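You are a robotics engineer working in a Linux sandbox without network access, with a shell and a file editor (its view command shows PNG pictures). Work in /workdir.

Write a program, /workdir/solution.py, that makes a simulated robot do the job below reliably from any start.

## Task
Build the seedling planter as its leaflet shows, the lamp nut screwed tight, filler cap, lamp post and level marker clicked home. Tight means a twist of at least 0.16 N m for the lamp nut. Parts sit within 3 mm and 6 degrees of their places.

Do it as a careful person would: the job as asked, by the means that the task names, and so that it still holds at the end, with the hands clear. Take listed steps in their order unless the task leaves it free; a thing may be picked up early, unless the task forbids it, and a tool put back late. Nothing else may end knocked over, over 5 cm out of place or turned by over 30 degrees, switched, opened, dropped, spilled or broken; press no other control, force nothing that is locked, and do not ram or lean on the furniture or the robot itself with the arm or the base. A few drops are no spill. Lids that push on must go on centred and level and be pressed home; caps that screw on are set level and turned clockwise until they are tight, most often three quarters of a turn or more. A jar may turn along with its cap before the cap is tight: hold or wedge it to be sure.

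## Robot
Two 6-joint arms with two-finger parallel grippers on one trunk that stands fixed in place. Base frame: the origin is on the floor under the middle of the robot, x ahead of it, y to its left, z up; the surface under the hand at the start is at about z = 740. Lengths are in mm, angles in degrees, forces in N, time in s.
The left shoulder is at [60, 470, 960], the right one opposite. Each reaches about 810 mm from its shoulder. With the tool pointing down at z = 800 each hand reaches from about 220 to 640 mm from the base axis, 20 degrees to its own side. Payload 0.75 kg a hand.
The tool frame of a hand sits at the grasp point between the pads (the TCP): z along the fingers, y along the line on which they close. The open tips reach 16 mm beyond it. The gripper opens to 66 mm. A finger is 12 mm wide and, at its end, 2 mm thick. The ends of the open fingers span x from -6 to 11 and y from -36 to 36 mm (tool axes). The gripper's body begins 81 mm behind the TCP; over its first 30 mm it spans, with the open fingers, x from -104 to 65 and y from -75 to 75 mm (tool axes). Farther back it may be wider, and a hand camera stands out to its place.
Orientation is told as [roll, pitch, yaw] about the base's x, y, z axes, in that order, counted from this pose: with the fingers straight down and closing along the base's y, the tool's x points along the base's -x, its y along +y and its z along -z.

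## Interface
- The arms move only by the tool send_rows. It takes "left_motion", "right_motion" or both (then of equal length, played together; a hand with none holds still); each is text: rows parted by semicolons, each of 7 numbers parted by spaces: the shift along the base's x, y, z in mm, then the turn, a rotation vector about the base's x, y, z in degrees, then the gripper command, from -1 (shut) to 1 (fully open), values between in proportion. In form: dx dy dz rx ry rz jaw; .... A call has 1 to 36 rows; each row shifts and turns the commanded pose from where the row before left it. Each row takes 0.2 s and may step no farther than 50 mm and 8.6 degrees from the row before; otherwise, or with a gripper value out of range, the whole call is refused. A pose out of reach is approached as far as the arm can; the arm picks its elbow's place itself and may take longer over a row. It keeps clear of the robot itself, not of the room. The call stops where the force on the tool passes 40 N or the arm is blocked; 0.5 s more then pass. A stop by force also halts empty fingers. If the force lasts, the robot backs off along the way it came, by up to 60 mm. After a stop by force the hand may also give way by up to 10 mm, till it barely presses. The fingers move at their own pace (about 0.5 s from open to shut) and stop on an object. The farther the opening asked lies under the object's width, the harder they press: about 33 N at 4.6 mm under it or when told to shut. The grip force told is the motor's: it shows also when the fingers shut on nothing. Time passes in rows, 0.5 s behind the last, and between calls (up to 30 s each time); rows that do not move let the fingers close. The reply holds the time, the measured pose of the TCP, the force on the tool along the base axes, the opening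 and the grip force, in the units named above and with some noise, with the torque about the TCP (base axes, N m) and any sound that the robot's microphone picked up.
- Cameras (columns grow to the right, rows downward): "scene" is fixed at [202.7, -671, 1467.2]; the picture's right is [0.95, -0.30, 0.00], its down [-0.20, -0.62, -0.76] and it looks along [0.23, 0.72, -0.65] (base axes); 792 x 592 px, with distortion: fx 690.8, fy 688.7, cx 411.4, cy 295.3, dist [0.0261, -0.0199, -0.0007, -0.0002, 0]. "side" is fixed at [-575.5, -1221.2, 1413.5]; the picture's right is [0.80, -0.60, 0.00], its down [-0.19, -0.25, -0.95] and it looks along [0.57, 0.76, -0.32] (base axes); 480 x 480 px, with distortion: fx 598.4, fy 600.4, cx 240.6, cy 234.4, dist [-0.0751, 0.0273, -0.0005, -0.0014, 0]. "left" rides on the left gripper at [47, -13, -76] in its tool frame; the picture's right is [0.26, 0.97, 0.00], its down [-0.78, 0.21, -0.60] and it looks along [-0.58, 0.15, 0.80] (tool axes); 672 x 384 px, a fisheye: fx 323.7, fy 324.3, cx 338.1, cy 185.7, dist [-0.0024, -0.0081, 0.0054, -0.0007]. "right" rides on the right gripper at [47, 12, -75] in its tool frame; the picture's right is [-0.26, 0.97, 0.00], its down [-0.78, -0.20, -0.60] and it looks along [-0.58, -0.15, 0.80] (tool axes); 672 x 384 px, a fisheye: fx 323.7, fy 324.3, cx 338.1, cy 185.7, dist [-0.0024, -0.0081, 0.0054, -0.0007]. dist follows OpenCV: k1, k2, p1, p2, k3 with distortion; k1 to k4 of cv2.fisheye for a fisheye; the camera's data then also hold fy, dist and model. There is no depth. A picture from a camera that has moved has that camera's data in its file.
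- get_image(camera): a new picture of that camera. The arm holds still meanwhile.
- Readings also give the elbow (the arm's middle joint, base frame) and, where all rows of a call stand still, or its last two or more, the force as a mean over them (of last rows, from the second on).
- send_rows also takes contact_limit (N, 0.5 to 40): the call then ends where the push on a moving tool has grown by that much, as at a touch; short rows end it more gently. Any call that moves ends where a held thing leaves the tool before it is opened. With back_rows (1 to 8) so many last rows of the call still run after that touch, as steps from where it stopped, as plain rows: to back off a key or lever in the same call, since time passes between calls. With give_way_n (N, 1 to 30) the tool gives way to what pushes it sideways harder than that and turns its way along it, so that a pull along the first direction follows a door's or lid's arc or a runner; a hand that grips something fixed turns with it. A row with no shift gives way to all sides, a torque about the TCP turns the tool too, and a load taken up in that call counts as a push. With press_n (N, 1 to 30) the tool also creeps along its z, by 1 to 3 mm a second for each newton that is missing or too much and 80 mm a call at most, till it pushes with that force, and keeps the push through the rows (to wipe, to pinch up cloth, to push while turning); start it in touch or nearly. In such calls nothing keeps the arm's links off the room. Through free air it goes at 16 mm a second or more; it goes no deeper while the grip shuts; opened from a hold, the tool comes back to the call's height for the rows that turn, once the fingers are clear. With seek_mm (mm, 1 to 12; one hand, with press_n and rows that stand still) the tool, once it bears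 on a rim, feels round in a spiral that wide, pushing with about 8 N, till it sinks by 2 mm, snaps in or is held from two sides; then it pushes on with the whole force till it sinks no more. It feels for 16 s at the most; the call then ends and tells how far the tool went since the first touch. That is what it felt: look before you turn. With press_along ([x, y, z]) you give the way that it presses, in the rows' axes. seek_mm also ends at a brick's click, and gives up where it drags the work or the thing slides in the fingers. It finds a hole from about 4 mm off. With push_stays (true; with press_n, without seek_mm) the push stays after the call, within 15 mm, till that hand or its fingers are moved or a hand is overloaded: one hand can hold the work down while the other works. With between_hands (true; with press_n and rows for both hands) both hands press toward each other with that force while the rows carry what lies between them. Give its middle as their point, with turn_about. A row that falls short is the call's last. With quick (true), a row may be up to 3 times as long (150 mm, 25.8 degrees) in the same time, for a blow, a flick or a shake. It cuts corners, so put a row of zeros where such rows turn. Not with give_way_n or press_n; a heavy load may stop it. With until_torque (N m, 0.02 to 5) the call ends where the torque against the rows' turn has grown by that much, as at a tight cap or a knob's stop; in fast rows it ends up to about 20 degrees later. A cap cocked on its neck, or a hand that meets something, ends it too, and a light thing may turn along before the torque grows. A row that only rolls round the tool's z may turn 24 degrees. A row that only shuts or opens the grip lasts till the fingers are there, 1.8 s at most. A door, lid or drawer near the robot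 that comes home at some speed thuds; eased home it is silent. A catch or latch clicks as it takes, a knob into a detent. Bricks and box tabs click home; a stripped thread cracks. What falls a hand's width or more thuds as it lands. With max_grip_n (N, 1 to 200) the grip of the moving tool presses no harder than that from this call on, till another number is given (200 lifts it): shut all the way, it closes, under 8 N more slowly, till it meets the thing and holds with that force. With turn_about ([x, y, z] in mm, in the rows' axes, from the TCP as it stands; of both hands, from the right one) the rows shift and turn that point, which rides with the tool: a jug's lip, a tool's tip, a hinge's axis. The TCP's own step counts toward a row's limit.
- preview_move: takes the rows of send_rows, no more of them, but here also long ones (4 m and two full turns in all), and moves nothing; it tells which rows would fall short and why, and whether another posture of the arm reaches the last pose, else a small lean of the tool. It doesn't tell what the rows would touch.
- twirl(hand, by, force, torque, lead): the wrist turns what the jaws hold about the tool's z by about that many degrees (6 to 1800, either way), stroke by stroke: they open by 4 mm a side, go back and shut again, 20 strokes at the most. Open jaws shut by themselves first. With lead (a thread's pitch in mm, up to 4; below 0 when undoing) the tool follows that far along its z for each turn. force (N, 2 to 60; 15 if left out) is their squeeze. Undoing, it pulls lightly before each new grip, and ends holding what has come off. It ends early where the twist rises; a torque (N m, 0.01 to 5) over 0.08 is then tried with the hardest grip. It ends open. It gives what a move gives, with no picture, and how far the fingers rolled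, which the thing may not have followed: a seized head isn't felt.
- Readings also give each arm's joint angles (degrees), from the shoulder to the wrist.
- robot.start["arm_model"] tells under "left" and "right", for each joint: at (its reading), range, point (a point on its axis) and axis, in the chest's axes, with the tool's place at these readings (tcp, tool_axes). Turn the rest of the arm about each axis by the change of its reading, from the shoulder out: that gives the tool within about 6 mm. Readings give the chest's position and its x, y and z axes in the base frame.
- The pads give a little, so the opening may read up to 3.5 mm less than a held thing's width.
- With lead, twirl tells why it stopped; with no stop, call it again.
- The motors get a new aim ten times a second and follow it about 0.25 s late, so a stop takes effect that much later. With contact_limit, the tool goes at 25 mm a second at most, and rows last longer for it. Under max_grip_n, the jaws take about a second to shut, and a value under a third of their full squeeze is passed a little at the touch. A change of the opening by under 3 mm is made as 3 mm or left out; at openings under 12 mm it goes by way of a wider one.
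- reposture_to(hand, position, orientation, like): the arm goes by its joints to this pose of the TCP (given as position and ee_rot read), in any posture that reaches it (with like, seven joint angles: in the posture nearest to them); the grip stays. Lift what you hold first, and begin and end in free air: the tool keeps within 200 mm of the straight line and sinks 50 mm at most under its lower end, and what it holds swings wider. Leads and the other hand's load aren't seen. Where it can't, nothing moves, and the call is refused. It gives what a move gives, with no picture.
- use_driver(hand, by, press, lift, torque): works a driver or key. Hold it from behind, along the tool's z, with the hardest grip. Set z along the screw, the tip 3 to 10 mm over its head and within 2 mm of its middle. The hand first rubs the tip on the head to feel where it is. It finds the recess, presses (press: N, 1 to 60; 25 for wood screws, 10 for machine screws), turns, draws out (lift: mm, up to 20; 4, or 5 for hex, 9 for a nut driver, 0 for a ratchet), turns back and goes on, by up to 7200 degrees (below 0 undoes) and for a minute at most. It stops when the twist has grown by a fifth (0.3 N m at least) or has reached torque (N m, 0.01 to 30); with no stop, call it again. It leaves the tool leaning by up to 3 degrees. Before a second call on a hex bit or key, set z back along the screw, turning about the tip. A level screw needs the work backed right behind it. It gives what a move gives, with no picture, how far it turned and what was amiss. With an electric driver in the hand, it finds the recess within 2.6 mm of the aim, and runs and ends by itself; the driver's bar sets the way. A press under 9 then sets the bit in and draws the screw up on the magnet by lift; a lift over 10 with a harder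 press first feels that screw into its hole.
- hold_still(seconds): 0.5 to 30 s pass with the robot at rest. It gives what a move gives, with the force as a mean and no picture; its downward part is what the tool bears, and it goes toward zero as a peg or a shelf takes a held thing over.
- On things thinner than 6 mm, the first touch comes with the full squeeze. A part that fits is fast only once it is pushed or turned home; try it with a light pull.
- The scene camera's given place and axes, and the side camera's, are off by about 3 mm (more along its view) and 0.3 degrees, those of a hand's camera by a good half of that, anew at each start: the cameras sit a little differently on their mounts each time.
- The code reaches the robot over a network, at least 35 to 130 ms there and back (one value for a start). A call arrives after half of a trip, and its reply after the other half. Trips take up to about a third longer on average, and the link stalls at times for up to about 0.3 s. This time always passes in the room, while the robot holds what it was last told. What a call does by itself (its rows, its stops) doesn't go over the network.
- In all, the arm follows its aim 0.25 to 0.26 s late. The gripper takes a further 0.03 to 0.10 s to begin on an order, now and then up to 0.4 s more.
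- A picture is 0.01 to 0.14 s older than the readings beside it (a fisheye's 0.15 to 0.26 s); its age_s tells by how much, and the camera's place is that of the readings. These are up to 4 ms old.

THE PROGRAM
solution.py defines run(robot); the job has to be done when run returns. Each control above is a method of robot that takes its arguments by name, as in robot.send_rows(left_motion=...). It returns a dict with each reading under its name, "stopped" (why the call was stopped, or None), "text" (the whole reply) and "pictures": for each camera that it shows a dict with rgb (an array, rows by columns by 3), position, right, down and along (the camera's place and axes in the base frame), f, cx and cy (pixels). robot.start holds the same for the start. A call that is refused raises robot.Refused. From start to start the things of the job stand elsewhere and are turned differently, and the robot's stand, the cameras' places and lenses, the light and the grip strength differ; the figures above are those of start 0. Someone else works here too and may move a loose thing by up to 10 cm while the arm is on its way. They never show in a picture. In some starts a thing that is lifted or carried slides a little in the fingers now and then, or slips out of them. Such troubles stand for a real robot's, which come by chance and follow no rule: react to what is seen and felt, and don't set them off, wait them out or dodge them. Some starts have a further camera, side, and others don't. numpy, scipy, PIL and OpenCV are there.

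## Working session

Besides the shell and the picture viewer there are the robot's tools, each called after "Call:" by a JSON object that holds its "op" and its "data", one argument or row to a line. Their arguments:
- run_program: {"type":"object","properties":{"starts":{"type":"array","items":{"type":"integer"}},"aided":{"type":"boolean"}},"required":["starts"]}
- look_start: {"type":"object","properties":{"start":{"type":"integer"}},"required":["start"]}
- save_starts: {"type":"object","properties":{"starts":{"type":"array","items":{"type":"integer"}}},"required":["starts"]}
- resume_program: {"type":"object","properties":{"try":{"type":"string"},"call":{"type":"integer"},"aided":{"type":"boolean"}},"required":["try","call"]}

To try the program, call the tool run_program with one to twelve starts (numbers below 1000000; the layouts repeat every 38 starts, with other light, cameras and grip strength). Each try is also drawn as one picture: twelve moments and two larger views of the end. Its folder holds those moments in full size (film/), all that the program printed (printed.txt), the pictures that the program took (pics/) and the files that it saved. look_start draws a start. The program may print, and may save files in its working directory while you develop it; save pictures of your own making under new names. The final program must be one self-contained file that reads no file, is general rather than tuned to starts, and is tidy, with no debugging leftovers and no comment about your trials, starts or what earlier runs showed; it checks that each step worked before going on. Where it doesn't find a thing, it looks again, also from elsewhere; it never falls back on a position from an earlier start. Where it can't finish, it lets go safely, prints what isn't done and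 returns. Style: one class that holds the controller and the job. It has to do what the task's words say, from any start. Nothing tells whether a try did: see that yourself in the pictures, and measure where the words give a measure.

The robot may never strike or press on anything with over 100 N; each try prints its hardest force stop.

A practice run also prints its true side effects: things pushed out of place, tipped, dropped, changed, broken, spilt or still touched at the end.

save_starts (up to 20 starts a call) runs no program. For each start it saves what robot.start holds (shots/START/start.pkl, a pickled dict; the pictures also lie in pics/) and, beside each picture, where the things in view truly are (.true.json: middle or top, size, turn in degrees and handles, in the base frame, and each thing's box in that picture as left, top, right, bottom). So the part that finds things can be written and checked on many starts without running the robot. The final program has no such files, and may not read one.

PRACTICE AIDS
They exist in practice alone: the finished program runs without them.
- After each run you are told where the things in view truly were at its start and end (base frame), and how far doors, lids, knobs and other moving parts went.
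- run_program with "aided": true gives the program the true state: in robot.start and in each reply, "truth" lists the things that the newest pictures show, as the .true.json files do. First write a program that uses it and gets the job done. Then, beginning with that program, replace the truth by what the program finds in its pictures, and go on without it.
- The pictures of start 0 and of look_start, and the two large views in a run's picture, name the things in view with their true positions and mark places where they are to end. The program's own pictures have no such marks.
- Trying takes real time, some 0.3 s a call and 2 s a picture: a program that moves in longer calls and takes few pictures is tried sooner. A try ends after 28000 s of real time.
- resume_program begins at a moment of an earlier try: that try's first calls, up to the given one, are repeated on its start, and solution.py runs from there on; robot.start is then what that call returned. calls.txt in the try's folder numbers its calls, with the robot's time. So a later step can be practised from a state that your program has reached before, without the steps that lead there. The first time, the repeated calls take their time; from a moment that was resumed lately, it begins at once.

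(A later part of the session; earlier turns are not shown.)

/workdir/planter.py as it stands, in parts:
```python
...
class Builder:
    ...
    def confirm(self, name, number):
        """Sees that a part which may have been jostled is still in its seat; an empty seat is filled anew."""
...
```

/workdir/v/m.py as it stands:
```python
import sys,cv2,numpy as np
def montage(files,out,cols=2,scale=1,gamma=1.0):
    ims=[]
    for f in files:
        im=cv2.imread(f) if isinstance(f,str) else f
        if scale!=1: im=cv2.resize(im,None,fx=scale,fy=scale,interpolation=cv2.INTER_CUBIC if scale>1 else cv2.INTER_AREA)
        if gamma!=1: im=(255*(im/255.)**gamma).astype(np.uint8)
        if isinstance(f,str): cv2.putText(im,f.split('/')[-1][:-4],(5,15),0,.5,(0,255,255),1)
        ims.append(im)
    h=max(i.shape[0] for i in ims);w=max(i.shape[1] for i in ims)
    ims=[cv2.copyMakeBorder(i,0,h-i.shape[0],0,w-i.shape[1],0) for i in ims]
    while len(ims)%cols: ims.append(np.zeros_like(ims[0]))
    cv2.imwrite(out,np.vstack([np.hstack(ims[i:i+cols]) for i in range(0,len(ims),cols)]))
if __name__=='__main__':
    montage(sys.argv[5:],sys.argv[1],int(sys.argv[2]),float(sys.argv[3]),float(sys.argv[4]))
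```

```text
truly, at the start (base frame, mm): planter trough middle [553.0, 63.0, 771.0], turned -91.0 degrees; water pump middle [375.0, 127.0, 765.0], turned -82.0 degrees; level float middle [438.0, 69.0, 782.0], turned -101.0 degrees; planter deck middle [528.0, 296.0, 757.0], turned 2.0 degrees; net pot middle [324.0, 300.0, 760.0], turned -110.0 degrees; seedling plug middle [340.0, 425.0, 770.0], turned -98.0 degrees; grow dome middle [447.0, -369.0, 760.0], turned -94.0 degrees; net pot middle [507.0, 404.0, 760.0], turned -126.0 degrees; seedling plug middle [385.0, 478.0, 770.0], turned -2.0 degrees; grow dome middle [520.0, -413.0, 760.0], turned -101.0 degrees; net pot middle [580.0, 405.0, 760.0], turned -107.0 degrees; seedling plug middle [524.0, 476.0, 770.0], turned 25.0 degrees; grow dome middle [542.0, -335.0, 760.0], turned -85.0 degrees; net pot middle [684.0, 422.0, 760.0], turned -100.0 degrees; seedling plug middle [756.0, 347.0, 770.0], turned 30.0 degrees; grow dome middle [749.0, -388.0, 760.0], turned -64.0 degrees
truly, at the end (base frame, mm): planter trough middle [504.0, 60.0, 771.0], turned -96.0 degrees; water pump middle [286.0, 162.0, 765.0], turned -83.0 degrees; level float middle [291.0, -100.0, 782.0], turned -131.0 degrees; planter deck middle [528.0, 296.0, 757.0], turned 2.0 degrees; net pot middle [324.0, 300.0, 760.0], turned -110.0 degrees; seedling plug middle [340.0, 425.0, 770.0], turned -98.0 degrees; grow dome middle [447.0, -369.0, 760.0], turned -94.0 degrees; net pot middle [507.0, 404.0, 760.0], turned -126.0 degrees; seedling plug middle [385.0, 478.0, 770.0], turned -2.0 degrees; grow dome middle [520.0, -413.0, 760.0], turned -101.0 degrees; net pot middle [580.0, 405.0, 760.0], turned -107.0 degrees; seedling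 plug middle [524.0, 476.0, 770.0], turned 25.0 degrees; grow dome middle [542.0, -335.0, 760.0], turned -85.0 degrees; net pot middle [684.0, 422.0, 760.0], turned -100.0 degrees; seedling plug middle [756.0, 347.0, 770.0], turned 30.0 degrees; grow dome middle [749.0, -388.0, 760.0], turned -64.0 degrees
6   8.5  -3.4 -16.3] err [ 0.02  0.69 -0.14 -0.01  0.14  0.16] tcp [-0.1  0.5 -6.5] 
#73  look l cap[0.84/0.81/58] d=[-1.6  1.4  0.   0.   0.   0. ] +cap(379,0)[0.84/0.81/58] +marker(372,-84)[0.71/0.92/48]
Trouble: the cap has been moved.
#73 PICK cap (378.7,0.1,740.0 y0.0 l0.0) right cost 0.0 tilt 0 [  60.   54.  -29.   -2.   68. -121.]
#74    drive l 30 mv [  47.3  -62.8   71.7   -9.7    2.2 -151. ] err [-0.04 -0.46  0.21  0.03 -0.09 -0.08] tcp [-0.9  0.1  1. ] 
#75    drive r 27 mv [  45.1   77.9  -70.9    0.1   -6.6 -134.9] err [ 0.03 -0.11  0.33 -0.31 -0.56  0.01] tcp [ 0.9  0.1 -0.6] 
#76  look r !cap[0.02/-0.00/58] d=[-0. -0. -0.  0.  0.  0.] LOST cap(379,0)[0.02/-0.00/58] LOST marker(372,-84)[0.02/-0.00/48]
Trouble: the cap is not where it was.
Not done: fetch the trough, fit the pump, fit the float, fit the deck, fit the marker, fit the cap, fit the pot, fit the pot, fit the pot, fit the pot, fit the plug, fit the plug, fit the plug, fit the plug, fit the dome, fit the dome, fit the dome, fit the dome, fit the post, fit the head, fit the nut, tighten the nut.
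#77    drive r 27 mv [-45.5 -77.   70.2   0.3   7.1 134.5] err [-0.07 -0.19  0.06  0.17  0.06  0.05] tcp [-0.6  0.2  0.4] 
#78    drive l 1 mv [-0.1  0.7 -0.4 -0.   0.   0.1] err [-0.05  0.67  0.32 -0.24 -0.05  0.07] tcp [-1.2 -0.8 -4.6] 
#78 CHECKPOINT end t=162 real 227
trough(579.3,60.7,740.1 y-92.1 l0.0); deck(504.4,292.3,739.6 y1.6 l0.1); head(530.7,-255.5,740.1 y-173.2 l0.1); post(726.7,-300.6,739.9 y89.1 l0.1); pump(262.1,160.2,740.1 y95.0 l0.0); pot(309.2,303.4,740.0 y0.0 l0.0); pot(661.2,416.7,739.9 y0.0 l0.0); pot(557.9,401.5,739.8 y0.0 l0.1); pot(484.8,401.5,739.6 y-0.0 l0.1); plug(362.6,478.1,740.4 y0.0 l0.0); plug(316.2,423.7,739.9 y0.0 l0.0); plug(734.7,342.5,740.0 y-0.0 l0.0); plug(501.6,473.9,740.2 y-0.0 l0.0); dome(486.3,-370.1,739.8 y0.0 l0.0); dome(561.3,-417.7,740.1 y-0.0 l0.0); dome(582.1,-338.3,739.9 y0.0 l0.0); dome(788.7,-395.2,739.9 y0.0 l0.0); float(264.2,-104.1,740.0 y-30.1 l0.0); cap(378.7,0.1,740.0 y0.0 l0.0); nut(467.9,-211.7,740.0 y-0.0 l0.0); marker(372.1,-84.4,740.0 y0.0 l0.0)
left off [-0.47 -0.01  0.12  0.29  1.59  4.42] sag [ 0.    0.03 -0.02 -0.02  0.09  0.  ] shift [-15.44   0.8    1.43] lag [-0.08 -0.16 -0.07 -0.65 -0.27 -0.3   0.13  1.04  0.38  0.08  0.21  0.13]
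right off [-1.18  0.19 -0.25  1.77 -2.86 -0.74] sag [ 0.    0.   -0.   -0.    0.13  0.  ] shift [27.11  0.26  0.37] lag [-0.08 -0.16 -0.06 -0.58 -0.29 -0.3   0.17  1.03  0.38  0.11  0.15  0.11]

start 46: the program ran to its end; ended at 1013 s after 598 calls; force stops 0; side effects: none; picture: runs/036_start46/film.png
truly, at the start (base frame, mm): planter trough middle [577.0, 36.0, 771.0], turned -89.0 degrees; water pump middle [401.0, 152.0, 765.0], turned -89.0 degrees; level float middle [378.0, 52.0, 782.0], turned -109.0 degrees; planter deck middle [522.0, 275.0, 757.0], turned -6.0 degrees; net pot middle [409.0, 395.0, 760.0], turned -81.0 degrees; seedling plug middle [371.0, 487.0, 770.0], turned -52.0 degrees; grow dome middle [343.0, -246.0, 760.0], turned -121.0 degrees; net pot middle [496.0, 408.0, 760.0], turned -89.0 degrees; seedling plug middle [471.0, 506.0, 770.0], turned -28.0 degrees; grow dome middle [425.0, -372.0, 760.0], turned -88.0 degrees; net pot middle [586.0, 444.0, 760.0], turned -92.0 degrees; seedling plug middle [579.0, 507.0, 770.0], turned 39.0 degrees; grow dome middle [571.0, -397.0, 760.0], turned -104.0 degrees; net pot middle [665.0, 394.0, 760.0], turned -80.0 degrees; seedling plug middle [777.0, 376.0, 770.0], turned 44.0 degrees; grow dome middle [734.0, -357.0, 760.0], turned -65.0 degrees
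truly, at the end (base frame, mm): planter trough middle [389.0, -5.0, 771.0], turned 179.0 degrees; water pump middle [434.0, -16.0, 771.0], turned -1.0 degrees; level float middle [283.0, -14.0, 788.0], turned -107.0 degrees; planter deck middle [390.0, 13.0, 813.0], turned 179.0 degrees; net pot middle [285.0, 36.0, 794.0], turned -78.0 degrees; seedling plug middle [285.0, 37.0, 806.0], turned -50.0 degrees; grow dome middle [284.0, 36.0, 826.0], turned -122.0 degrees; net pot middle [355.0, 35.0, 794.0], turned -92.0 degrees; seedling plug middle [354.0, 35.0, 806.0], turned -29.0 degrees; grow dome middle [355.0, 34.0, 826.0], turned -92.0 degrees; net pot middle [425.0, 34.0, 794.0], turned -103.0 degrees; seedling plug middle [424.0, 34.0, 806.0], turned 33.0 degrees; grow dome middle [425.0, 34.0, 826.0], turned -103.0 degrees; net pot middle [495.0, 33.0, 794.0], turned -80.0 degrees; seedling plug middle [495.0, 33.0, 806.0], turned -62.0 degrees; grow dome middle [495.0, 33.0, 826.0], turned -20.0 degrees
   drive r 1 mv [-0.1 -0.   0.2 -0.1  0.2  0. ] err [ 0.03  0.06  0.56  0.04 -0.41  0.08] tcp [-0.7 -0.2 -3.4] 
#587    drive r 1 mv [-0.  -0.1 -0.6 -0.   0.4 -0.1] err [-0.03 -0.22  0.53 -0.09 -0.49  0.13] tcp [ 0.3 -0.5 -0.7] 
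#588  grip 0 gap 27.3 F 31.9
   #590 send_rows STOP stopped in row 5 (right hand): the torque grew by the amount asked; the commanded pose is now the measured one []
#590    roll to 140 at -62.8 twist -0.24 gap 27.3 z 963.1 stopped in row 5 (right hand): the torque grew by the amount asked; the commanded pose is now the measured one
#591    roll to -55 at -57.4 twist 0.32 gap 27.3 z 963.3 
#592    roll to -49 at -51.9 twist 0.40 gap 27.3 z 963.2 
#593  grip 46 gap 46.2 F 0.1
#594  grip 46 gap 46.2 F 0.1
#595    drive r 5 mv [ 0.   0.6 -9.7  0.   9.  -0. ] err [-0.02 -0.03  0.6  -0.   -0.09 -0.85] tcp [-0.7 -1.3 -2.9] C F[-15.6, -19.0, -8.3] gap 46.2
#596  look r nut[1.00/0.91/43] d=[ 0.2  0.3 -0.8 -0.1  0.  -0.1] head[1.00/0.94/76] d=[ 0.1  0.3 -0.  -1.   0.  -0.7]
#596  miss nut [-0.4  0.1 -0.7 -1.5 -0.2  0.6]
The planter is built.
#597    drive r 17 mv [-39.9 -59.3  79.    0.2 -20.2  58.6] err [-0.68 -0.37  0.46  0.63 -0.96 -1.85] tcp [ 1.1 -0.4 -0.9] 
#598    drive l 1 mv [-0.1  1.  -0.4 -0.   0.1  0. ] err [-0.25  1.19  0.13  0.09  0.08 -0.04] tcp [-0.5 -0.6 -5.4] 
#598 CHECKPOINT end t=1013 real 1767
trough(393.9,17.6,739.8 y179.4 l0.2); deck(393.9,16.6,795.2 y179.1 l0.1); head(392.2,-61.1,921.0 y178.6 l1.6); post(392.8,-60.9,765.5 y179.2 l0.2); pump(439.0,-11.4,745.9 y179.5 l0.3); pot(288.8,40.5,774.0 y179.1 l1.6); pot(498.3,36.2,773.8 y179.1 l1.0); pot(359.1,39.7,774.2 y179.1 l1.4); pot(429.2,38.2,774.1 y179.1 l0.7); plug(288.9,40.1,774.4 y179.1 l0.6); plug(499.7,37.4,775.7 y179.1 l0.6); plug(359.6,39.3,775.6 y179.1 l0.7); plug(429.0,38.3,775.5 y179.1 l1.3); dome(288.9,39.9,805.4 y179.1 l1.7); dome(358.3,38.0,805.9 y179.1 l0.3); dome(428.7,38.3,806.1 y179.1 l0.8); dome(498.6,37.6,806.1 y179.1 l1.3); float(288.4,-11.0,745.6 y179.4 l0.2); cap(498.4,-14.9,806.5 y179.1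 l0.1); nut(392.5,-60.7,942.6 y179.2 l0.1); marker(288.0,-11.6,821.9 y179.1 l0.6)
left off [ 0.17  0.62 -0.49  0.01 -2.59  1.93] sag [ 0.   -0.03 -0.04  0.3   0.2   0.  ] shift [-9.45  5.    1.09] lag [-0.08 -0.14 -0.09 -0.77 -0.26 -0.3   0.08  1.08  0.28  0.02  0.1   0.09]
right off [-0.3   0.17 -0.14  1.48  1.18  4.74] sag [ 0.   -0.01 -0.    0.22  0.09  0.  ] shift [10.27  1.34  0.09] lag [-0.08 -0.14 -0.08 -0.56 -0.26 -0.3   0.11  1.01  0.32  0.06  0.17  0.17]

start 48: the program ran to its end; ended at 176 s after 78 calls; force stops 0; side effects: none; picture: runs/036_start48/film.png
truly, at the start (base frame, mm): planter trough middle [594.0, 56.0, 771.0], turned -90.0 degrees; water pump middle [410.0, 177.0, 765.0], turned -69.0 degrees; level float middle [480.0, 196.0, 782.0], turned -94.0 degrees; planter deck middle [528.0, 299.0, 757.0], turned -2.0 degrees; net pot middle [329.0, 352.0, 760.0], turned -119.0 degrees; seedling plug middle [435.0, 499.0, 770.0], turned -112.0 degrees; grow dome middle [355.0, -348.0, 760.0], turned -78.0 degrees; net pot middle [490.0, 417.0, 760.0], turned -92.0 degrees; seedling plug middle [505.0, 499.0, 770.0], turned -64.0 degrees; grow dome middle [504.0, -377.0, 760.0], turned -93.0 degrees; net pot middle [553.0, 420.0, 760.0], turned -105.0 degrees; seedling plug middle [582.0, 480.0, 770.0], turned -2.0 degrees; grow dome middle [597.0, -401.0, 760.0], turned -100.0 degrees; net pot middle [723.0, 278.0, 760.0], turned -97.0 degrees; seedling plug middle [759.0, 376.0, 770.0], turned 84.0 degrees; grow dome middle [688.0, -366.0, 760.0], turned -109.0 degrees
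truly, at the end (base frame, mm): planter trough middle [594.0, 56.0, 771.0], turned -90.0 degrees; water pump middle [410.0, 177.0, 765.0], turned -69.0 degrees; level float middle [480.0, 196.0, 782.0], turned -94.0 degrees; planter deck middle [528.0, 299.0, 757.0], turned -2.0 degrees; net pot middle [329.0, 352.0, 760.0], turned -119.0 degrees; seedling plug middle [435.0, 499.0, 770.0], turned -112.0 degrees; grow dome middle [355.0, -348.0, 760.0], turned -78.0 degrees; net pot middle [490.0, 417.0, 760.0], turned -92.0 degrees; seedling plug middle [505.0, 499.0, 770.0], turned -64.0 degrees; grow dome middle [504.0, -377.0, 760.0], turned -93.0 degrees; net pot middle [553.0, 420.0, 760.0], turned -105.0 degrees; seedling plug middle [582.0, 480.0, 770.0], turned -2.0 degrees; grow dome middle [597.0, -401.0, 760.0], turned -100.0 degrees; net pot middle [723.0, 278.0, 760.0], turned -97.0 degrees; seedling plug middle [759.0, 376.0, 770.0], turned 84.0 degrees; grow dome middle [688.0, -366.0, 760.0], turned -109.0 degrees
0.5  0.8  0.3] 
#73  look r !pot[] d=
#74    drive r 12 mv [ 12.7 -51.7  59.1  -9.8   3.7  54.9] err [ 0.12 -0.4   0.1   0.07  0.01  0.23] tcp [-0.8  0.5  1.1] 
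#75    drive l 8 mv [ 27.9  14.3  -6.9 -10.5 -19.2  52.8] err [0.25 0.4  0.03 0.04 0.03 0.05] tcp [-0.6  1.5 -2.6] 
#76  look l !pot[] d= +plug(501,504)[0.71/0.60/90]
#77    drive l 8 mv [-12.8   1.4   2.3   6.6 -22.3 -34.8] err [ 0.13  0.1  -0.11 -0.19  0.3   0.12] tcp [-0.3  0.4 -0.4] 
#78  look l !pot[] d=
Traceback (most recent call last):
  File "/workdir/devrun.py", line 53, in find
    try: return super().find(t,*a)
                ~~~~~~~~~~~~^^^^^^
  File "/workdir/planter.py", line 1377, in find
    raise Trouble('the %s is not to be found' % thing.name)
planter.Trouble: the pot is not to be found

During handling of the above exception, another exception occurred:

Traceback (most recent call last):
  File "/workdir/devrun.py", line 93, in guard
    try: f()
         ~^^
  File "/workdir/planter.py", line 1826, in build
    self.insist(*steps[0][1:])
    ~~~~~~~~~~~^^^^^^^^^^^^^^^
  File "/workdir/devrun.py", line 66, in insist
    return super().insist(step,*a)
           ~~~~~~~~~~~~~~^^^^^^^^^
  File "/workdir/planter.py", line 1806, in insist
    return step(*arguments)
  File "/workdir/planter.py", line 1491, in find_all
    self.find(thing)
    ~~~~~~~~~^^^^^^^
  File "/workdir/devrun.py", line 55, in find
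    if 'not to be found' in str(e): raise RuntimeError(str(e))
                                    ^^^^^^^^^^^^^^^^^^^^^^^^^^
RuntimeError: the pot is not to be found
#78 CHECKPOINT end t=176 real 246
trough(578.9,60.5,739.7 y-89.5 l0.3); deck(527.1,304.1,739.8 y-0.9 l0.1); head(525.0,-260.7,740.3 y177.0 l0.2); post(692.2,-289.9,740.1 y1.2 l0.1); pump(410.3,180.2,739.9 y111.9 l0.2); plug(757.4,383.9,740.0 y-0.0 l0.0); plug(501.5,504.5,740.0 y-0.0 l0.0); dome(360.6,-347.3,740.0 y-0.0 l0.0); dome(512.1,-374.4,740.0 y0.0 l0.0); dome(695.9,-361.7,739.9 y-0.0 l0.0); dome(605.1,-398.3,739.9 y0.0 l0.0); cap(482.7,132.3,739.8 y-0.0 l0.0); nut(363.4,-154.2,740.1 y0.0 l0.0); marker(456.0,29.0,740.7 y0.0 l0.0)
left off [-0.19  0.47 -0.34  2.73 -0.39 -0.94] sag [ 0.   -0.01 -0.01 -0.02 -0.12  0.  ] shift [-5.12 -1.65  1.21] lag [-0.08 -0.15 -0.06 -0.67 -0.29 -0.3   0.14  0.63  0.46  0.13  0.14  0.2 ]
right off [-0.12  0.69 -0.09  2.73 -1.9   0.68] sag [ 0.   -0.03 -0.03 -0.18 -0.08  0.  ] shift [ 1.37 -4.81  5.08] lag [-0.08 -0.14 -0.08 -0.64 -0.3  -0.3   0.12  0.74  0.32  0.14  0.12  0.17]

start 51: the program ran to its end; ended at 859 s after 465 calls; force stops 0; side effects: none; picture: runs/036_start51/film.png
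truly, at the start (base frame, mm): planter trough middle [588.0, 31.0, 771.0], turned -97.0 degrees; water pump middle [352.0, 52.0, 765.0], turned -112.0 degrees; level float middle [406.0, 127.0, 782.0], turned -129.0 degrees; planter deck middle [554.0, 290.0, 757.0], turned 4.0 degrees; net pot middle [360.0, 318.0, 760.0], turned -97.0 degrees; seedling plug middle [564.0, 537.0, 770.0], turned -83.0 degrees; grow dome middle [424.0, -377.0, 760.0], turned -119.0 degrees; net pot middle [459.0, 434.0, 760.0], turned -129.0 degrees; seedling plug middle [378.0, 417.0, 770.0], turned -57.0 degrees; grow dome middle [522.0, -385.0, 760.0], turned -68.0 degrees; net pot middle [532.0, 433.0, 760.0], turned -84.0 degrees; seedling plug middle [594.0, 481.0, 770.0], turned 9.0 degrees; grow dome middle [603.0, -372.0, 760.0], turned -92.0 degrees; net pot middle [767.0, 307.0, 760.0], turned -62.0 degrees; seedling plug middle [654.0, 487.0, 770.0], turned 88.0 degrees; grow dome middle [697.0, -401.0, 760.0], turned -74.0 degrees
truly, at the end (base frame, mm): planter trough middle [384.0, 0.0, 771.0], turned 180.0 degrees; planter deck middle [384.0, 18.0, 813.0], turned 179.0 degrees; net pot middle [279.0, 41.0, 794.0], turned -97.0 degrees; seedling plug middle [350.0, 41.0, 806.0], turned -85.0 degrees; grow dome middle [279.0, 41.0, 826.0], turned -118.0 degrees; net pot middle [349.0, 41.0, 794.0], turned -131.0 degrees; seedling plug middle [279.0, 41.0, 806.0], turned -56.0 degrees; grow dome middle [522.0, -385.0, 760.0], turned -68.0 degrees; net pot middle [418.0, 40.0, 794.0], turned -84.0 degrees; seedling plug middle [418.0, 40.0, 806.0], turned 6.0 degrees; grow dome middle [603.0, -372.0, 760.0], turned -92.0 degrees; net pot middle [488.0, 38.0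, 794.0], turned -164.0 degrees; seedling plug middle [488.0, 38.0, 806.0], turned 103.0 degrees; grow dome middle [697.0, -401.0, 760.0], turned -74.0 degrees; grow lamp middle [522.0, -240.0, 751.0], turned -169.0 degrees; filler cap middle [488.0, -13.0, 814.0], turned 179.0 degrees
last):
  File "/workdir/devrun.py", line 93, in guard
    try: f()
         ~^^
  File "/workdir/planter.py", line 1826, in build
    self.insist(*steps[0][1:])
    ~~~~~~~~~~~^^^^^^^^^^^^^^^
  File "/workdir/devrun.py", line 66, in insist
    return super().insist(step,*a)
           ~~~~~~~~~~~~~~^^^^^^^^^
  File "/workdir/planter.py", line 1806, in insist
    return step(*arguments)
  File "/workdir/planter.py", line 1737, in fit_in
    self.confirm(BENEATH[name], number)
    ~~~~~~~~~~~~^^^^^^^^^^^^^^^^^^^^^^^
  File "/workdir/planter.py", line 1725, in confirm
    self.fit_in(name, number)
    ~~~~~~~~~~~^^^^^^^^^^^^^^
  File "/workdir/planter.py", line 1737, in fit_in
    self.confirm(BENEATH[name], number)
    ~~~~~~~~~~~~^^^^^^^^^^^^^^^^^^^^^^^
  File "/workdir/planter.py", line 1725, in confirm
    self.fit_in(name, number)
    ~~~~~~~~~~~^^^^^^^^^^^^^^
  File "/workdir/planter.py", line 1740, in fit_in
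    thing, way = self.choose(name, how)
                 ~~~~~~~~~~~^^^^^^^^^^^
  File "/workdir/planter.py", line 1708, in choose
    self.find(thing)
    ~~~~~~~~~^^^^^^^
  File "/workdir/devrun.py", line 55, in find
    if 'not to be found' in str(e): raise RuntimeError(str(e))
                                    ^^^^^^^^^^^^^^^^^^^^^^^^^^
RuntimeError: the pot is not to be found
#465 CHECKPOINT end t=858 real 1224
trough(383.6,14.6,740.3 y179.3 l0.2); deck(383.3,14.6,796.0 y179.1 l0.1); head(530.4,-299.6,739.7 y-169.7 l0.1); post(683.8,-301.8,739.3 y-0.7 l0.2); pump(428.2,-13.7,746.4 y179.0 l0.4); pot(279.0,37.8,806.5 y179.0 l0.0); pot(418.5,35.7,775.0 y179.1 l1.5); pot(488.6,34.7,775.6 y179.1 l0.9); pot(348.9,37.2,775.2 y179.1 l1.3); plug(278.6,37.9,806.5 y179.0 l0.0); plug(418.1,35.5,776.5 y179.1 l0.5); plug(348.9,37.5,776.5 y179.1 l0.7); plug(487.9,34.5,776.8 y179.1 l0.9); dome(279.1,40.4,806.7 y179.1 l7.0); dome(518.8,-391.3,740.1 y0.0 l0.0); dome(601.1,-377.9,739.8 y-0.0 l0.0); dome(693.6,-407.4,739.8 y-0.0 l0.0); float(278.5,-14.2,746.5 y179.3 l0.3); cap(488.0,-17.0,806.9 y179.1 l0.2); nut(351.0,-198.7,739.5 y-0.0 l0.1); marker(279.1,-13.5,822.7 y179.1 l1.3)
left off [-0.78  0.41 -0.1   1.71 -0.44 -1.29] sag [ 0.   -0.01 -0.07  0.17  0.15  0.  ] shift [ 0.15 -2.55  1.24] lag [-0.08 -0.14 -0.07 -0.71 -0.31 -0.3   0.13  1.03  0.3   0.13  0.25  0.12]
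right off [ 0.81  0.4  -0.29 -3.6   0.54  0.91] sag [ 0.    0.01 -0.01 -0.   -0.16  0.  ] shift [-1.46 -0.74  1.46] lag [-0.08 -0.16 -0.06 -0.85 -0.24 -0.3   0.11  1.03  0.4   0.11  0.29  0.22]

start 52: the program ran to its end; ended at 1062 s after 605 calls; force stops 0; side effects: none; picture: runs/036_start52/film.png
truly, at the start (base frame, mm): planter trough middle [555.0, 32.0, 771.0], turned -88.0 degrees; water pump middle [365.0, 58.0, 765.0], turned -68.0 degrees; level float middle [408.0, 124.0, 782.0], turned -67.0 degrees; planter deck middle [500.0, 262.0, 757.0], turned -2.0 degrees; net pot middle [359.0, 378.0, 760.0], turned -85.0 degrees; seedling plug middle [327.0, 463.0, 770.0], turned -52.0 degrees; grow dome middle [434.0, -342.0, 760.0], turned -112.0 degrees; net pot middle [515.0, 404.0, 760.0], turned -81.0 degrees; seedling plug middle [433.0, 462.0, 770.0], turned -30.0 degrees; grow dome middle [510.0, -372.0, 760.0], turned -78.0 degrees; net pot middle [595.0, 384.0, 760.0], turned -68.0 degrees; seedling plug middle [703.0, 341.0, 770.0], turned -12.0 degrees; grow dome middle [587.0, -411.0, 760.0], turned -82.0 degrees; net pot middle [757.0, 275.0, 760.0], turned -65.0 degrees; seedling plug middle [649.0, 488.0, 770.0], turned 52.0 degrees; grow dome middle [740.0, -382.0, 760.0], turned -92.0 degrees
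truly, at the end (base frame, mm): planter trough middle [381.0, -12.0, 771.0], turned 178.0 degrees; water pump middle [427.0, -24.0, 771.0], turned 178.0 degrees; level float middle [276.0, -21.0, 788.0], turned -71.0 degrees; planter deck middle [381.0, 6.0, 813.0], turned 178.0 degrees; net pot middle [278.0, 29.0, 794.0], turned -76.0 degrees; seedling plug middle [278.0, 30.0, 806.0], turned -44.0 degrees; grow dome middle [278.0, 30.0, 826.0], turned -113.0 degrees; net pot middle [346.0, 28.0, 794.0], turned -77.0 degrees; seedling plug middle [346.0, 28.0, 806.0], turned -25.0 degrees; grow dome middle [346.0, 28.0, 826.0], turned -94.0 degrees; net pot middle [416.0, 27.0, 794.0], turned -70.0 degrees; seedling plug middle [486.0, 24.0, 806.0], turned 0.0 degrees; grow dome middle [416.0, 28.0, 826.0], turned -84.0 degrees; net pot middle [486.0, 24.0, 794.0], turned -137.0 degrees; seedling plug middle [416.0, 28.0, 806.0], turned 50.0 degrees; grow dome middle [486.0, 24.0, 826.0], turned -109.0 degrees
] 
#593    drive r 1 mv [-0.  -0.  -0.1  0.  -0.1  0. ] err [-0.   -0.09  0.29 -0.13 -0.09  0.27] tcp [-0.1 -0.9 -0.7] 
#594    drive r 1 mv [ 0.   0.1 -0.3  0.1  0.1 -0.3] err [ 0.04  0.03 -0.3  -0.16  0.16  0.31] tcp [0.5 0.4 1.3] 
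#595  grip 0 gap 28.6 F 23.8
   #597 send_rows STOP stopped in row 5 (right hand): the torque grew by the amount asked; the commanded pose is now the measured one []
#597    roll to 140 at -67.0 twist -0.26 gap 28.6 z 966.1 stopped in row 5 (right hand): the torque grew by the amount asked; the commanded pose is now the measured one
#598    roll to -59 at -61.3 twist 0.34 gap 28.6 z 966.1 
#599    roll to -53 at -56.1 twist 0.39 gap 28.6 z 966.1 
#600  grip 46 gap 45.6 F 0.0
#601  grip 46 gap 45.6 F 0.0
#602    drive r 5 mv [ 0.   0.3 -9.1  0.   8.8 -0. ] err [-0.01  0.11  0.16 -0.01  0.11 -1.26] tcp [-0.4 -0.7 -1.8] C F[-8.2, -8.5, -3.1] gap 45.6
#603  look r nut[0.95/0.83/39] d=[ 0.2  0.4 -0.8 -0.1  0.1 -0.1] head[0.94/0.82/92] d=[-0.1  0.3  0.  -1.  -0.4 -0.7]
#603  miss nut [-0.4  0.3  0.1 -1.5  0.1  0.8]
The planter is built.
#604    drive r 18 mv [-40.7 -57.   75.7   0.2 -19.5  65.3] err [-0.31 -0.05  0.33  0.59 -0.64 -1.64] tcp [ 0.5  0.8 -1.5] 
#605    drive l 1 mv [-0.1  1.2 -0.6  0.1  0.2  0.1] err [-0.13  0.47  0.51 -0.12 -0.28 -0.09] tcp [-1.4 -0.7 -4.5] 
#605 CHECKPOINT end t=1062 real 1792
trough(383.6,13.2,740.1 y179.1 l0.1); deck(383.1,12.8,795.8 y179.1 l0.1); head(381.7,-64.9,921.3 y178.1 l1.6); post(382.2,-64.9,766.1 y178.9 l0.2); pump(428.4,-15.2,746.4 y179.6 l0.3); pot(279.0,36.1,774.7 y179.1 l0.7); pot(489.1,32.9,774.7 y179.1 l0.9); pot(418.1,34.1,774.5 y179.1 l0.7); pot(349.2,34.8,774.7 y179.1 l0.4); plug(488.1,33.5,776.1 y179.1 l1.2); plug(348.0,35.5,776.2 y179.1 l0.8); plug(278.4,36.7,776.3 y179.1 l0.4); plug(418.1,33.8,776.0 y179.1 l0.7); dome(417.3,34.7,806.6 y179.1 l1.8); dome(488.1,32.6,806.4 y179.1 l0.8); dome(347.4,35.0,806.7 y179.1 l1.0); dome(278.0,36.3,806.6 y179.1 l1.3); float(278.2,-14.8,746.9 y179.1 l0.3); cap(487.3,-18.9,806.9 y179.1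 l1.4); nut(382.1,-64.6,943.7 y178.9 l0.1); marker(277.2,-14.8,822.9 y179.1 l0.8)
left off [-0.86  0.02  0.88  4.55 -1.95 -0.81] sag [ 0.    0.01 -0.05 -0.01 -0.04  0.  ] shift [-4.02  1.68  1.96] lag [-0.08 -0.14 -0.07 -0.57 -0.3  -0.3   0.09  0.75  0.35  0.11  0.11  0.14]
right off [ 0.15  0.55 -0.29  1.    1.59  2.34] sag [ 0.   -0.03 -0.03  0.25  0.08  0.  ] shift [9.68 2.68 2.12] lag [-0.08 -0.16 -0.06 -0.48 -0.24 -0.3   0.16  1.02  0.28  0.08  0.12  0.14]

start 54: the program ran to its end; ended at 858 s after 499 calls; force stops 0; side effects: none; picture: runs/036_start54/film.png
truly, at the start (base frame, mm): planter trough middle [578.0, 41.0, 771.0], turned -79.0 degrees; water pump middle [425.0, 188.0, 765.0], turned -73.0 degrees; level float middle [404.0, 109.0, 782.0], turned -63.0 degrees; planter deck middle [555.0, 285.0, 757.0], turned 0.0 degrees; net pot middle [396.0, 399.0, 760.0], turned -55.0 degrees; seedling plug middle [300.0, 466.0, 770.0], turned -118.0 degrees; grow dome middle [347.0, -379.0, 760.0], turned -76.0 degrees; net pot middle [507.0, 416.0, 760.0], turned -83.0 degrees; seedling plug middle [437.0, 502.0, 770.0], turned -60.0 degrees; grow dome middle [471.0, -391.0, 760.0], turned -72.0 degrees; net pot middle [584.0, 411.0, 760.0], turned -95.0 degrees; seedling plug middle [552.0, 523.0, 770.0], turned 36.0 degrees; grow dome middle [588.0, -380.0, 760.0], turned -97.0 degrees; net pot middle [744.0, 356.0, 760.0], turned -93.0 degrees; seedling plug middle [711.0, 470.0, 770.0], turned 28.0 degrees; grow dome middle [693.0, -380.0, 760.0], turned -106.0 degrees
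truly, at the end (base frame, mm): planter trough middle [403.0, 15.0, 771.0], turned -178.0 degrees; water pump middle [448.0, 6.0, 771.0], turned 1.0 degrees; level float middle [298.0, 0.0, 788.0], turned -59.0 degrees; planter deck middle [402.0, 33.0, 813.0], turned -178.0 degrees; net pot middle [295.0, 50.0, 794.0], turned -50.0 degrees; seedling plug middle [295.0, 50.0, 806.0], turned -106.0 degrees; grow dome middle [295.0, 50.0, 826.0], turned -71.0 degrees; net pot middle [365.0, 53.0, 794.0], turned -79.0 degrees; seedling plug middle [366.0, 52.0, 806.0], turned -55.0 degrees; grow dome middle [365.0, 52.0, 826.0], turned -86.0 degrees; net pot middle [436.0, 57.0, 794.0], turned -95.0 degrees; seedling plug middle [436.0, 57.0, 806.0], turned 37.0 degrees; grow dome middle [588.0, -380.0, 760.0], turned -97.0 degrees; net pot middle [506.0, 58.0, 794.0], turned -121.0 degrees; seedling plug middle [506.0, 58.0, 806.0], turned 30.0 degrees; grow dome middle [693.0, -380.0, 760.0], turned -106.0 degrees
"/workdir/devrun.py", line 93, in guard
    try: f()
         ~^^
  File "/workdir/planter.py", line 1826, in build
    self.insist(*steps[0][1:])
    ~~~~~~~~~~~^^^^^^^^^^^^^^^
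  File "/workdir/devrun.py", line 66, in insist
    return super().insist(step,*a)
           ~~~~~~~~~~~~~~^^^^^^^^^
  File "/workdir/planter.py", line 1806, in insist
    return step(*arguments)
  File "/workdir/planter.py", line 1737, in fit_in
    self.confirm(BENEATH[name], number)
    ~~~~~~~~~~~~^^^^^^^^^^^^^^^^^^^^^^^
  File "/workdir/planter.py", line 1725, in confirm
    self.fit_in(name, number)
    ~~~~~~~~~~~^^^^^^^^^^^^^^
  File "/workdir/planter.py", line 1737, in fit_in
    self.confirm(BENEATH[name], number)
    ~~~~~~~~~~~~^^^^^^^^^^^^^^^^^^^^^^^
  File "/workdir/planter.py", line 1725, in confirm
    self.fit_in(name, number)
    ~~~~~~~~~~~^^^^^^^^^^^^^^
  File "/workdir/planter.py", line 1740, in fit_in
    thing, way = self.choose(name, how)
                 ~~~~~~~~~~~^^^^^^^^^^^
  File "/workdir/planter.py", line 1708, in choose
    self.find(thing)
    ~~~~~~~~~^^^^^^^
  File "/workdir/devrun.py", line 55, in find
    if 'not to be found' in str(e): raise RuntimeError(str(e))
                                    ^^^^^^^^^^^^^^^^^^^^^^^^^^
RuntimeError: the pot is not to be found
#499 CHECKPOINT end t=858 real 1352
trough(399.2,24.3,739.6 y-178.4 l0.1); deck(399.3,24.1,795.4 y-178.3 l0.2); head(508.2,-298.8,740.7 y-169.1 l0.3); post(682.1,-307.0,740.3 y90.0 l0.2); pump(444.8,-2.1,746.0 y-178.6 l0.1); pot(293.6,43.5,774.3 y-178.3 l1.6); pot(433.3,47.0,774.6 y-178.4 l1.6); pot(363.6,44.3,806.5 y-178.3 l0.0); pot(503.3,48.9,775.0 y-178.3 l0.7); plug(293.0,43.2,775.4 y-178.4 l0.8); plug(364.1,44.1,806.5 y-178.2 l0.0); plug(433.0,47.3,776.0 y-178.4 l0.6); plug(503.8,48.9,776.1 y-178.3 l0.2); dome(292.4,42.3,805.8 y-178.4 l0.6); dome(360.3,44.5,804.2 y-178.3 l3.4); dome(583.6,-391.4,740.1 y0.0 l0.0); dome(689.6,-393.0,740.0 y-0.0 l0.0); float(295.2,-7.8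,745.9 y-178.4 l0.2); cap(504.9,-2.5,806.8 y-178.3 l1.4); nut(531.2,-231.1,740.1 y-0.0 l0.1); marker(295.1,-9.4,822.1 y-178.3 l0.4)
left off [ 0.38 -0.52  1.03 -2.44  0.76 -4.64] sag [ 0.   -0.01 -0.04 -0.04 -0.07  0.  ] shift [ 5.73 -3.38  0.33] lag [-0.08 -0.16 -0.04 -0.57 -0.41 -0.3   0.11  0.97  0.33  0.03  0.16  0.19]
right off [-0.98  0.3  -0.92  2.32 -1.43 -1.28] sag [ 0.   -0.02 -0.02 -0.11  0.    0.  ] shift [-17.06  -9.72  -1.06] lag [-0.08 -0.15 -0.05 -0.89 -0.23 -0.3   0.13  1.06  0.38  0.1   0.2   0.2 ]

start 57: the program ran to its end; ended at 1134 s after 651 calls; force stops 0; side effects: none; picture: runs/036_start57/film.png
truly, at the start (base frame, mm): planter trough middle [578.0, 39.0, 771.0], turned -92.0 degrees; water pump middle [398.0, 142.0, 765.0], turned -86.0 degrees; level float middle [419.0, 59.0, 782.0], turned -76.0 degrees; planter deck middle [533.0, 267.0, 757.0], turned 2.0 degrees; net pot middle [327.0, 390.0, 760.0], turned -125.0 degrees; seedling plug middle [448.0, 513.0, 770.0], turned -71.0 degrees; grow dome middle [321.0, -284.0, 760.0], turned -117.0 degrees; net pot middle [516.0, 387.0, 760.0], turned -110.0 degrees; seedling plug middle [520.0, 503.0, 770.0], turned -61.0 degrees; grow dome middle [414.0, -363.0, 760.0], turned -102.0 degrees; net pot middle [588.0, 408.0, 760.0], turned -95.0 degrees; seedling plug middle [596.0, 510.0, 770.0], turned 6.0 degrees; grow dome middle [570.0, -410.0, 760.0], turned -89.0 degrees; net pot middle [693.0, 436.0, 760.0], turned -91.0 degrees; seedling plug middle [755.0, 361.0, 770.0], turned 26.0 degrees; grow dome middle [741.0, -374.0, 760.0], turned -84.0 degrees
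truly, at the end (base frame, mm): planter trough middle [398.0, 5.0, 771.0], turned 179.0 degrees; water pump middle [443.0, -6.0, 771.0], turned -1.0 degrees; level float middle [292.0, -6.0, 788.0], turned -75.0 degrees; planter deck middle [398.0, 24.0, 813.0], turned 179.0 degrees; net pot middle [294.0, 47.0, 794.0], turned -125.0 degrees; seedling plug middle [294.0, 47.0, 806.0], turned -68.0 degrees; grow dome middle [294.0, 46.0, 826.0], turned -117.0 degrees; net pot middle [363.0, 45.0, 794.0], turned -108.0 degrees; seedling plug middle [362.0, 45.0, 806.0], turned -59.0 degrees; grow dome middle [363.0, 45.0, 826.0], turned -118.0 degrees; net pot middle [433.0, 45.0, 794.0], turned -97.0 degrees; seedling plug middle [433.0, 45.0, 806.0], turned 6.0 degrees; grow dome middle [433.0, 45.0, 826.0], turned -90.0 degrees; net pot middle [505.0, 45.0, 794.0], turned -92.0 degrees; seedling plug middle [505.0, 45.0, 806.0], turned 25.0 degrees; grow dome middle [504.0, 46.0, 826.0], turned -25.0 degrees
ap 46.5 z 962.8 
#639  miss nut [ -0.3  -0.2 178.7  -0.1  -0.2  -0. ]
#640  look r nut[1.00/0.62/55] d=[-0.   0.  -0.8  0.  -0.1 -0.1] head[0.90/0.52/59] d=[ 0.3  0.   0.  -0.  -0.  -0.1]
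#641  grip 0 gap 27.6 F 32.6
   #642 send_rows STOP stopped in row 9 (right hand): the torque grew by the amount asked; the commanded pose is now the measured one []
#642    roll to 140 at -13.3 twist -0.13 gap 27.3 z 962.5 stopped in row 9 (right hand): the torque grew by the amount asked; the commanded pose is now the measured one
#643    roll to -5 at -7.2 twist 0.24 gap 27.3 z 962.5 
#644    roll to 1 at -1.4 twist 0.29 gap 27.3 z 962.4 
#645    roll to 7 at 4.3 twist 0.38 gap 27.3 z 962.4 
#646  grip 46 gap 46.2 F 0.1
#647  grip 46 gap 46.2 F 0.1
#648    drive r 5 mv [ -0.    2.2 -12.7  -0.   10.4   0. ] err [ 0.01  0.83 -1.3   0.1   0.57 -0.88] tcp [ 0.7  1.6 -1.1] C F[-20.4, -23.6, -10.2] gap 46.2
#649  look r nut[1.00/0.89/38] d=[ 0.6  0.4 -0.6 -0.1  0.1 -0.1] head[0.86/0.64/123] d=[ 0.7  0.5  0.1 -1.1 -0.3 -0.6]
#649  miss nut [-0.4 -0.1 -0.1 -1.5  0.2  0.2]
The planter is built.
#650    drive r 15 mv [-39.7 -65.7  92.1  -0.2 -27.5   6.9] err [-0.15 -0.13  1.08  0.07 -0.68 -1.1 ] tcp [-2.7 -0.9 -5. ] 
#651    drive l 1 mv [-0.2  1.2 -0.2  0.1 -0.5  0.2] err [ 0.05  0.7   0.1  -0.16 -0.32 -0.15] tcp [ 0.9 -0.5 -3.4] 
#651 CHECKPOINT end t=1134 real 1963
trough(398.0,26.2,740.0 y179.8 l0.2); deck(398.1,25.9,795.9 y179.4 l0.2); head(398.0,-52.9,921.2 y179.3 l1.4); post(397.9,-51.9,766.1 y179.5 l0.2); pump(443.2,-2.0,746.0 y179.5 l0.1); pot(293.2,49.6,775.3 y179.4 l1.2); pot(502.6,46.3,774.0 y179.3 l0.4); pot(363.5,47.9,775.1 y179.3 l0.5); pot(433.1,47.1,774.7 y179.3 l1.6); plug(293.5,49.4,776.7 y179.4 l0.9); plug(503.6,47.2,776.2 y179.4 l0.6); plug(362.6,48.7,776.2 y179.4 l1.3); plug(433.5,47.2,776.2 y179.3 l0.8); dome(293.0,48.5,807.1 y179.4 l1.2); dome(363.3,48.1,806.4 y179.4 l0.7); dome(433.1,47.4,806.6 y179.3 l0.2); dome(503.6,47.7,806.5 y179.3 l1.2); float(293.0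,-3.7,746.6 y179.8 l0.1); cap(502.7,-5.4,806.7 y179.4 l0.2); nut(398.6,-52.3,943.4 y179.5 l0.2); marker(292.9,-3.0,822.5 y179.3 l1.0)
left off [0.2  0.39 0.1  0.1  0.84 1.05] sag [ 0.   -0.   -0.08  0.09  0.11  0.  ] shift [1.46 3.5  2.4 ] lag [-0.08 -0.16 -0.06 -0.52 -0.32 -0.3   0.16  1.06  0.48  0.1   0.19  0.13]
right off [ 0.13  0.43  0.16  0.08 -0.1   1.13] sag [ 0.   -0.01 -0.04  0.15  0.12  0.  ] shift [2.4  1.27 1.52] lag [-0.08 -0.16 -0.07 -0.42 -0.28 -0.3   0.17  1.22  0.8   0.06  0.25  0.18]
```

```bash
cd /workdir
for s in 51 54; do awk '/CHECKPOINT fit_in dome/{f=1} f' runs/036_start$s/printed.txt | grep -v "  drive" | cut -c1-190 | head -52 | tail -$([ $s = 51 ] && echo 52 || echo 36) | head -30; echo; done
```

```text
#392 CHECKPOINT fit_in dome t=694 real 1006
#392 PICK dome (423.1,-386.7,740.2 y0.0 l0.0) right cost 0.0 tilt 0 [  13.   25.   25.    4.   39. -107.]
#395  look r dome[0.55/0.50/74] d=[-0.4  2.2  0.3 -0.   0.   0. ]
#399  grip 0 gap 45.2 F 8.7
#401  look r dome[0.65/0.41/54] d=[-1.   1.3  0.6  1.   1.  -0. ]
#403  look r dome[] d=[-0.1  0.4 -0.1  0.   0.1  0.1] deck[1.00/0.72/34] d=[ 0.3  0.2 -0.   0.   0.   0.1]
#406  look r dome[0.85/0.27/40] d=[-2.3  1.9 -2.8  3.4  3.1  0.1] deck[1.00/0.69/33] d=[-0.1 -0.2  0.   0.   0.  -0. ]
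#406  miss dome [-2.5 -0.3 -0.3  3.   2.8  0.1]
#407  miss dome [-0.2 -0.3 -0.5 -0.1  0.1  0. ]
#408  grip 54 gap 54.0 F 0.1
#410  look r dome[0.84/0.20/74] d=[-0.7 -2.1  2.1 -6.8 -0.1 -0.1] deck[0.98/0.76/55] d=[-0.3  0.   0.   0.   0.  -0.1]
#410  miss dome [-0.4 -2.   2.1 -6.8 -0.1  0. ]
#412  look r dome[0.58/0.73/58] d=[ 0.   0.3 -1.5 -0.1  0.1  0. ] deck[1.00/0.92/48] d=[ 0.   0.2  0.   0.  -0.   0. ]
#412  miss dome [-0.4 -2.2  0.6 -6.8  0.   0. ]
Trouble: the dome does not sit in its place.
#414  look r !plug[] d=[ 0.1  0.1  0.   0.  -0.   0. ] deck[0.96/0.86/58] d=[ 0.1  0.1  0.   0.  -0.   0. ]
#414  miss plug [ 0.1 -0.1 -0.1 -0.1  0.2  0. ]
#416  look r !plug[] d=[ 0.1  0.   0.1 -0.  -0.   0. ] deck[0.96/0.81/77] d=[ 0.1  0.   0.  -0.  -0.   0. ]
#416  miss plug [ 0.2 -0.1 -0.1 -0.1  0.2  0. ]
Trouble: the plug does not sit in its place.
#418  look r !pot[] d=[ 0.1 -0.2 -0.  -0.   0.  -0. ] deck[0.93/0.78/69] d=[ 0.1 -0.2  0.  -0.   0.  -0. ]
#418  miss pot [-0.1  0.3  0.5 -1.4 -0.   0. ]
#420  look r !pot[] d=[-0.2 -0.1  0.1 -0.  -0.   0. ] deck[0.84/0.61/94] d=[-0.2 -0.1  0.  -0.  -0.   0. ]
#420  miss pot [-0.1  0.3  0.5 -1.4 -0.   0. ]
Trouble: the pot does not sit in its place.
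#422  look r !pot[] d=[0. 0. 0. 0. 0. 0.]
#424  look r !pot[] d=[0. 0. 0. 0. 0. 0.]
#426  look r !pot[] d=[0. 0. 0. 0. 0. 0.]
#429  look l !pot[] d=[0. 0. 0. 0. 0. 0.]
#431  look l !pot[] d=[0. 0. 0. 0. 0. 0.]

#433  look r dome[0.71/0.34/56] d=[-0.1 -0.2  0.2 -0.1  0.1  0. ]
#436  look r dome[] d=[-0.9  1.   1.1  0.   0.1  0. ] deck[1.00/0.86/42] d=[-0.4  0.7 -0.1 -0.   0.   0.1]
#440  look r dome[] d=[ 0.1 -0.2 -0.4 -0.  -0.   0. ] deck[0.96/0.81/33] d=[-0.1 -0.   0.  -0.  -0.  -0.1]
#440  miss dome [-1.7 -1.9 -1.2 -0.6  0.3  0.4]
#441  miss dome [-2.5 -2.3 -3.6 -0.8  0.3  0.3]
#442  grip 54 gap 54.3 F 0.1
#444  look r dome[0.51/0.16/74] d=[ 0.6  0.2  0.2 -0.1  0.2  0. ] deck[1.00/0.91/43] d=[ 0.1 -0.3 -0.  -0.   0.   0. ]
#444  miss dome [ 0.6  0.5  0.2 -0.1  0.2 -0. ]
#446  look r dome[0.65/0.43/52] d=[ 3.2  0.6 -1.7 -1.9 -3.1  0. ] deck[1.00/0.87/61] d=[ 0.3  0.4 -0.   0.   0.   0. ]
#446  miss dome [ 3.5  0.6 -1.5 -2.1 -2.9 -0. ]
Trouble: the dome does not sit in its place.
#448  look r !plug[] d=[0.1 0.3 0.  0.  0.  0.1] deck[1.00/0.86/71] d=[0.1 0.2 0.  0.  0.  0.1]
#448  miss plug [-0.2  0.6 -0.1 -1.1 -0.6  0. ]
#450  look r !plug[] d=[ 0.1 -0.   0.   0.   0.  -0. ] deck[1.00/0.88/65] d=[ 0.1 -0.   0.   0.   0.  -0. ]
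#450  miss plug [-0.2  0.6 -0.1 -1.1 -0.6  0. ]
Trouble: the plug does not sit in its place.
#452  look r !pot[] d=[ 0.1  0.3 -0.   0.   0.  -0. ] deck[1.00/0.87/71] d=[ 0.1  0.3  0.   0.   0.  -0. ]
#452  miss pot [-0.1  0.2  0.8  0.3  1.  -0. ]
#454  look r !pot[] d=[ 0.2 -0.2 -0.   0.   0.  -0.1] deck[1.00/0.86/43] d=[ 0.3 -0.1 -0.   0.   0.  -0.1]
#454  miss pot [-0.1  0.2  0.8  0.3  1.  -0. ]
Trouble: the pot does not sit in its place.
#456  look r !pot[] d=[0. 0. 0. 0. 0. 0.]
#458  look r !pot[] d=[0. 0. 0. 0. 0. 0.]
#460  look r !pot[] d=[0. 0. 0. 0. 0. 0.]
#463  look l !pot[] d=[0. 0. 0. 0. 0. 0.]
#465  look l !pot[] d=[0. 0. 0. 0. 0. 0.]
#468  look r !pot[] d=[0. 0. 0. 0. 0. 0.]
#470  look r !pot[] d=[0. 0. 0. 0. 0. 0.]
#473  look l !pot[] d=[0. 0. 0. 0. 0. 0.]
#475  look l !pot[] d=[0. 0. 0. 0. 0. 0.]
```

```bash
cd /workdir && python v/m.py v/a.png 2 1 1.0 runs/036_start48/ov/002.jpg runs/036_start48/ov/004.jpg runs/036_start48/ov/018.jpg runs/036_start48/ov/022.jpg; grep -v "  drive" runs/036_start48/printed.txt | head -20 | cut -c1-250
```

```text
#0 CHECKPOINT survey  t=0 real 0
#2  look l  +cap(466,125)[0.97/0.94/58] +marker(441,20)[0.61/0.91/31]
#4  look r  +head(539,-271)[0.87/0.81/205] +dome(376,-357)[0.47/0.48/74] +nut(374,-166)[1.00/0.88/58]
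#7  look r  +trough(575,58)[0.95/0.90/268] +dome(517,-385)[0.68/0.58/74]
#9  look r  +pump(403,173)[0.98/0.80/64] +dome(705,-366)[0.57/0.66/51] +dome(612,-405)[0.41/0.59/74]
#11  look r 
#13  look r 
#15  look r 
#18  look l 
#20  look l 
#22  look l  +plug(756,382)[0.73/0.55/90]
#24  look l 
#26  look l 
#26 CHECKPOINT find_all  t=51 real 94
#28  look l !deck[] d=
#30  look l !deck[] d=
#33  look r deck[0.95/0.83/216] d= +deck(526,301)[0.95/0.83/216]
#36  look l !post[] d=
#38  look l !post[] d=
#41  look r post[0.96/0.55/172] d= +post(694,-290)[0.96/0.55/172]
```

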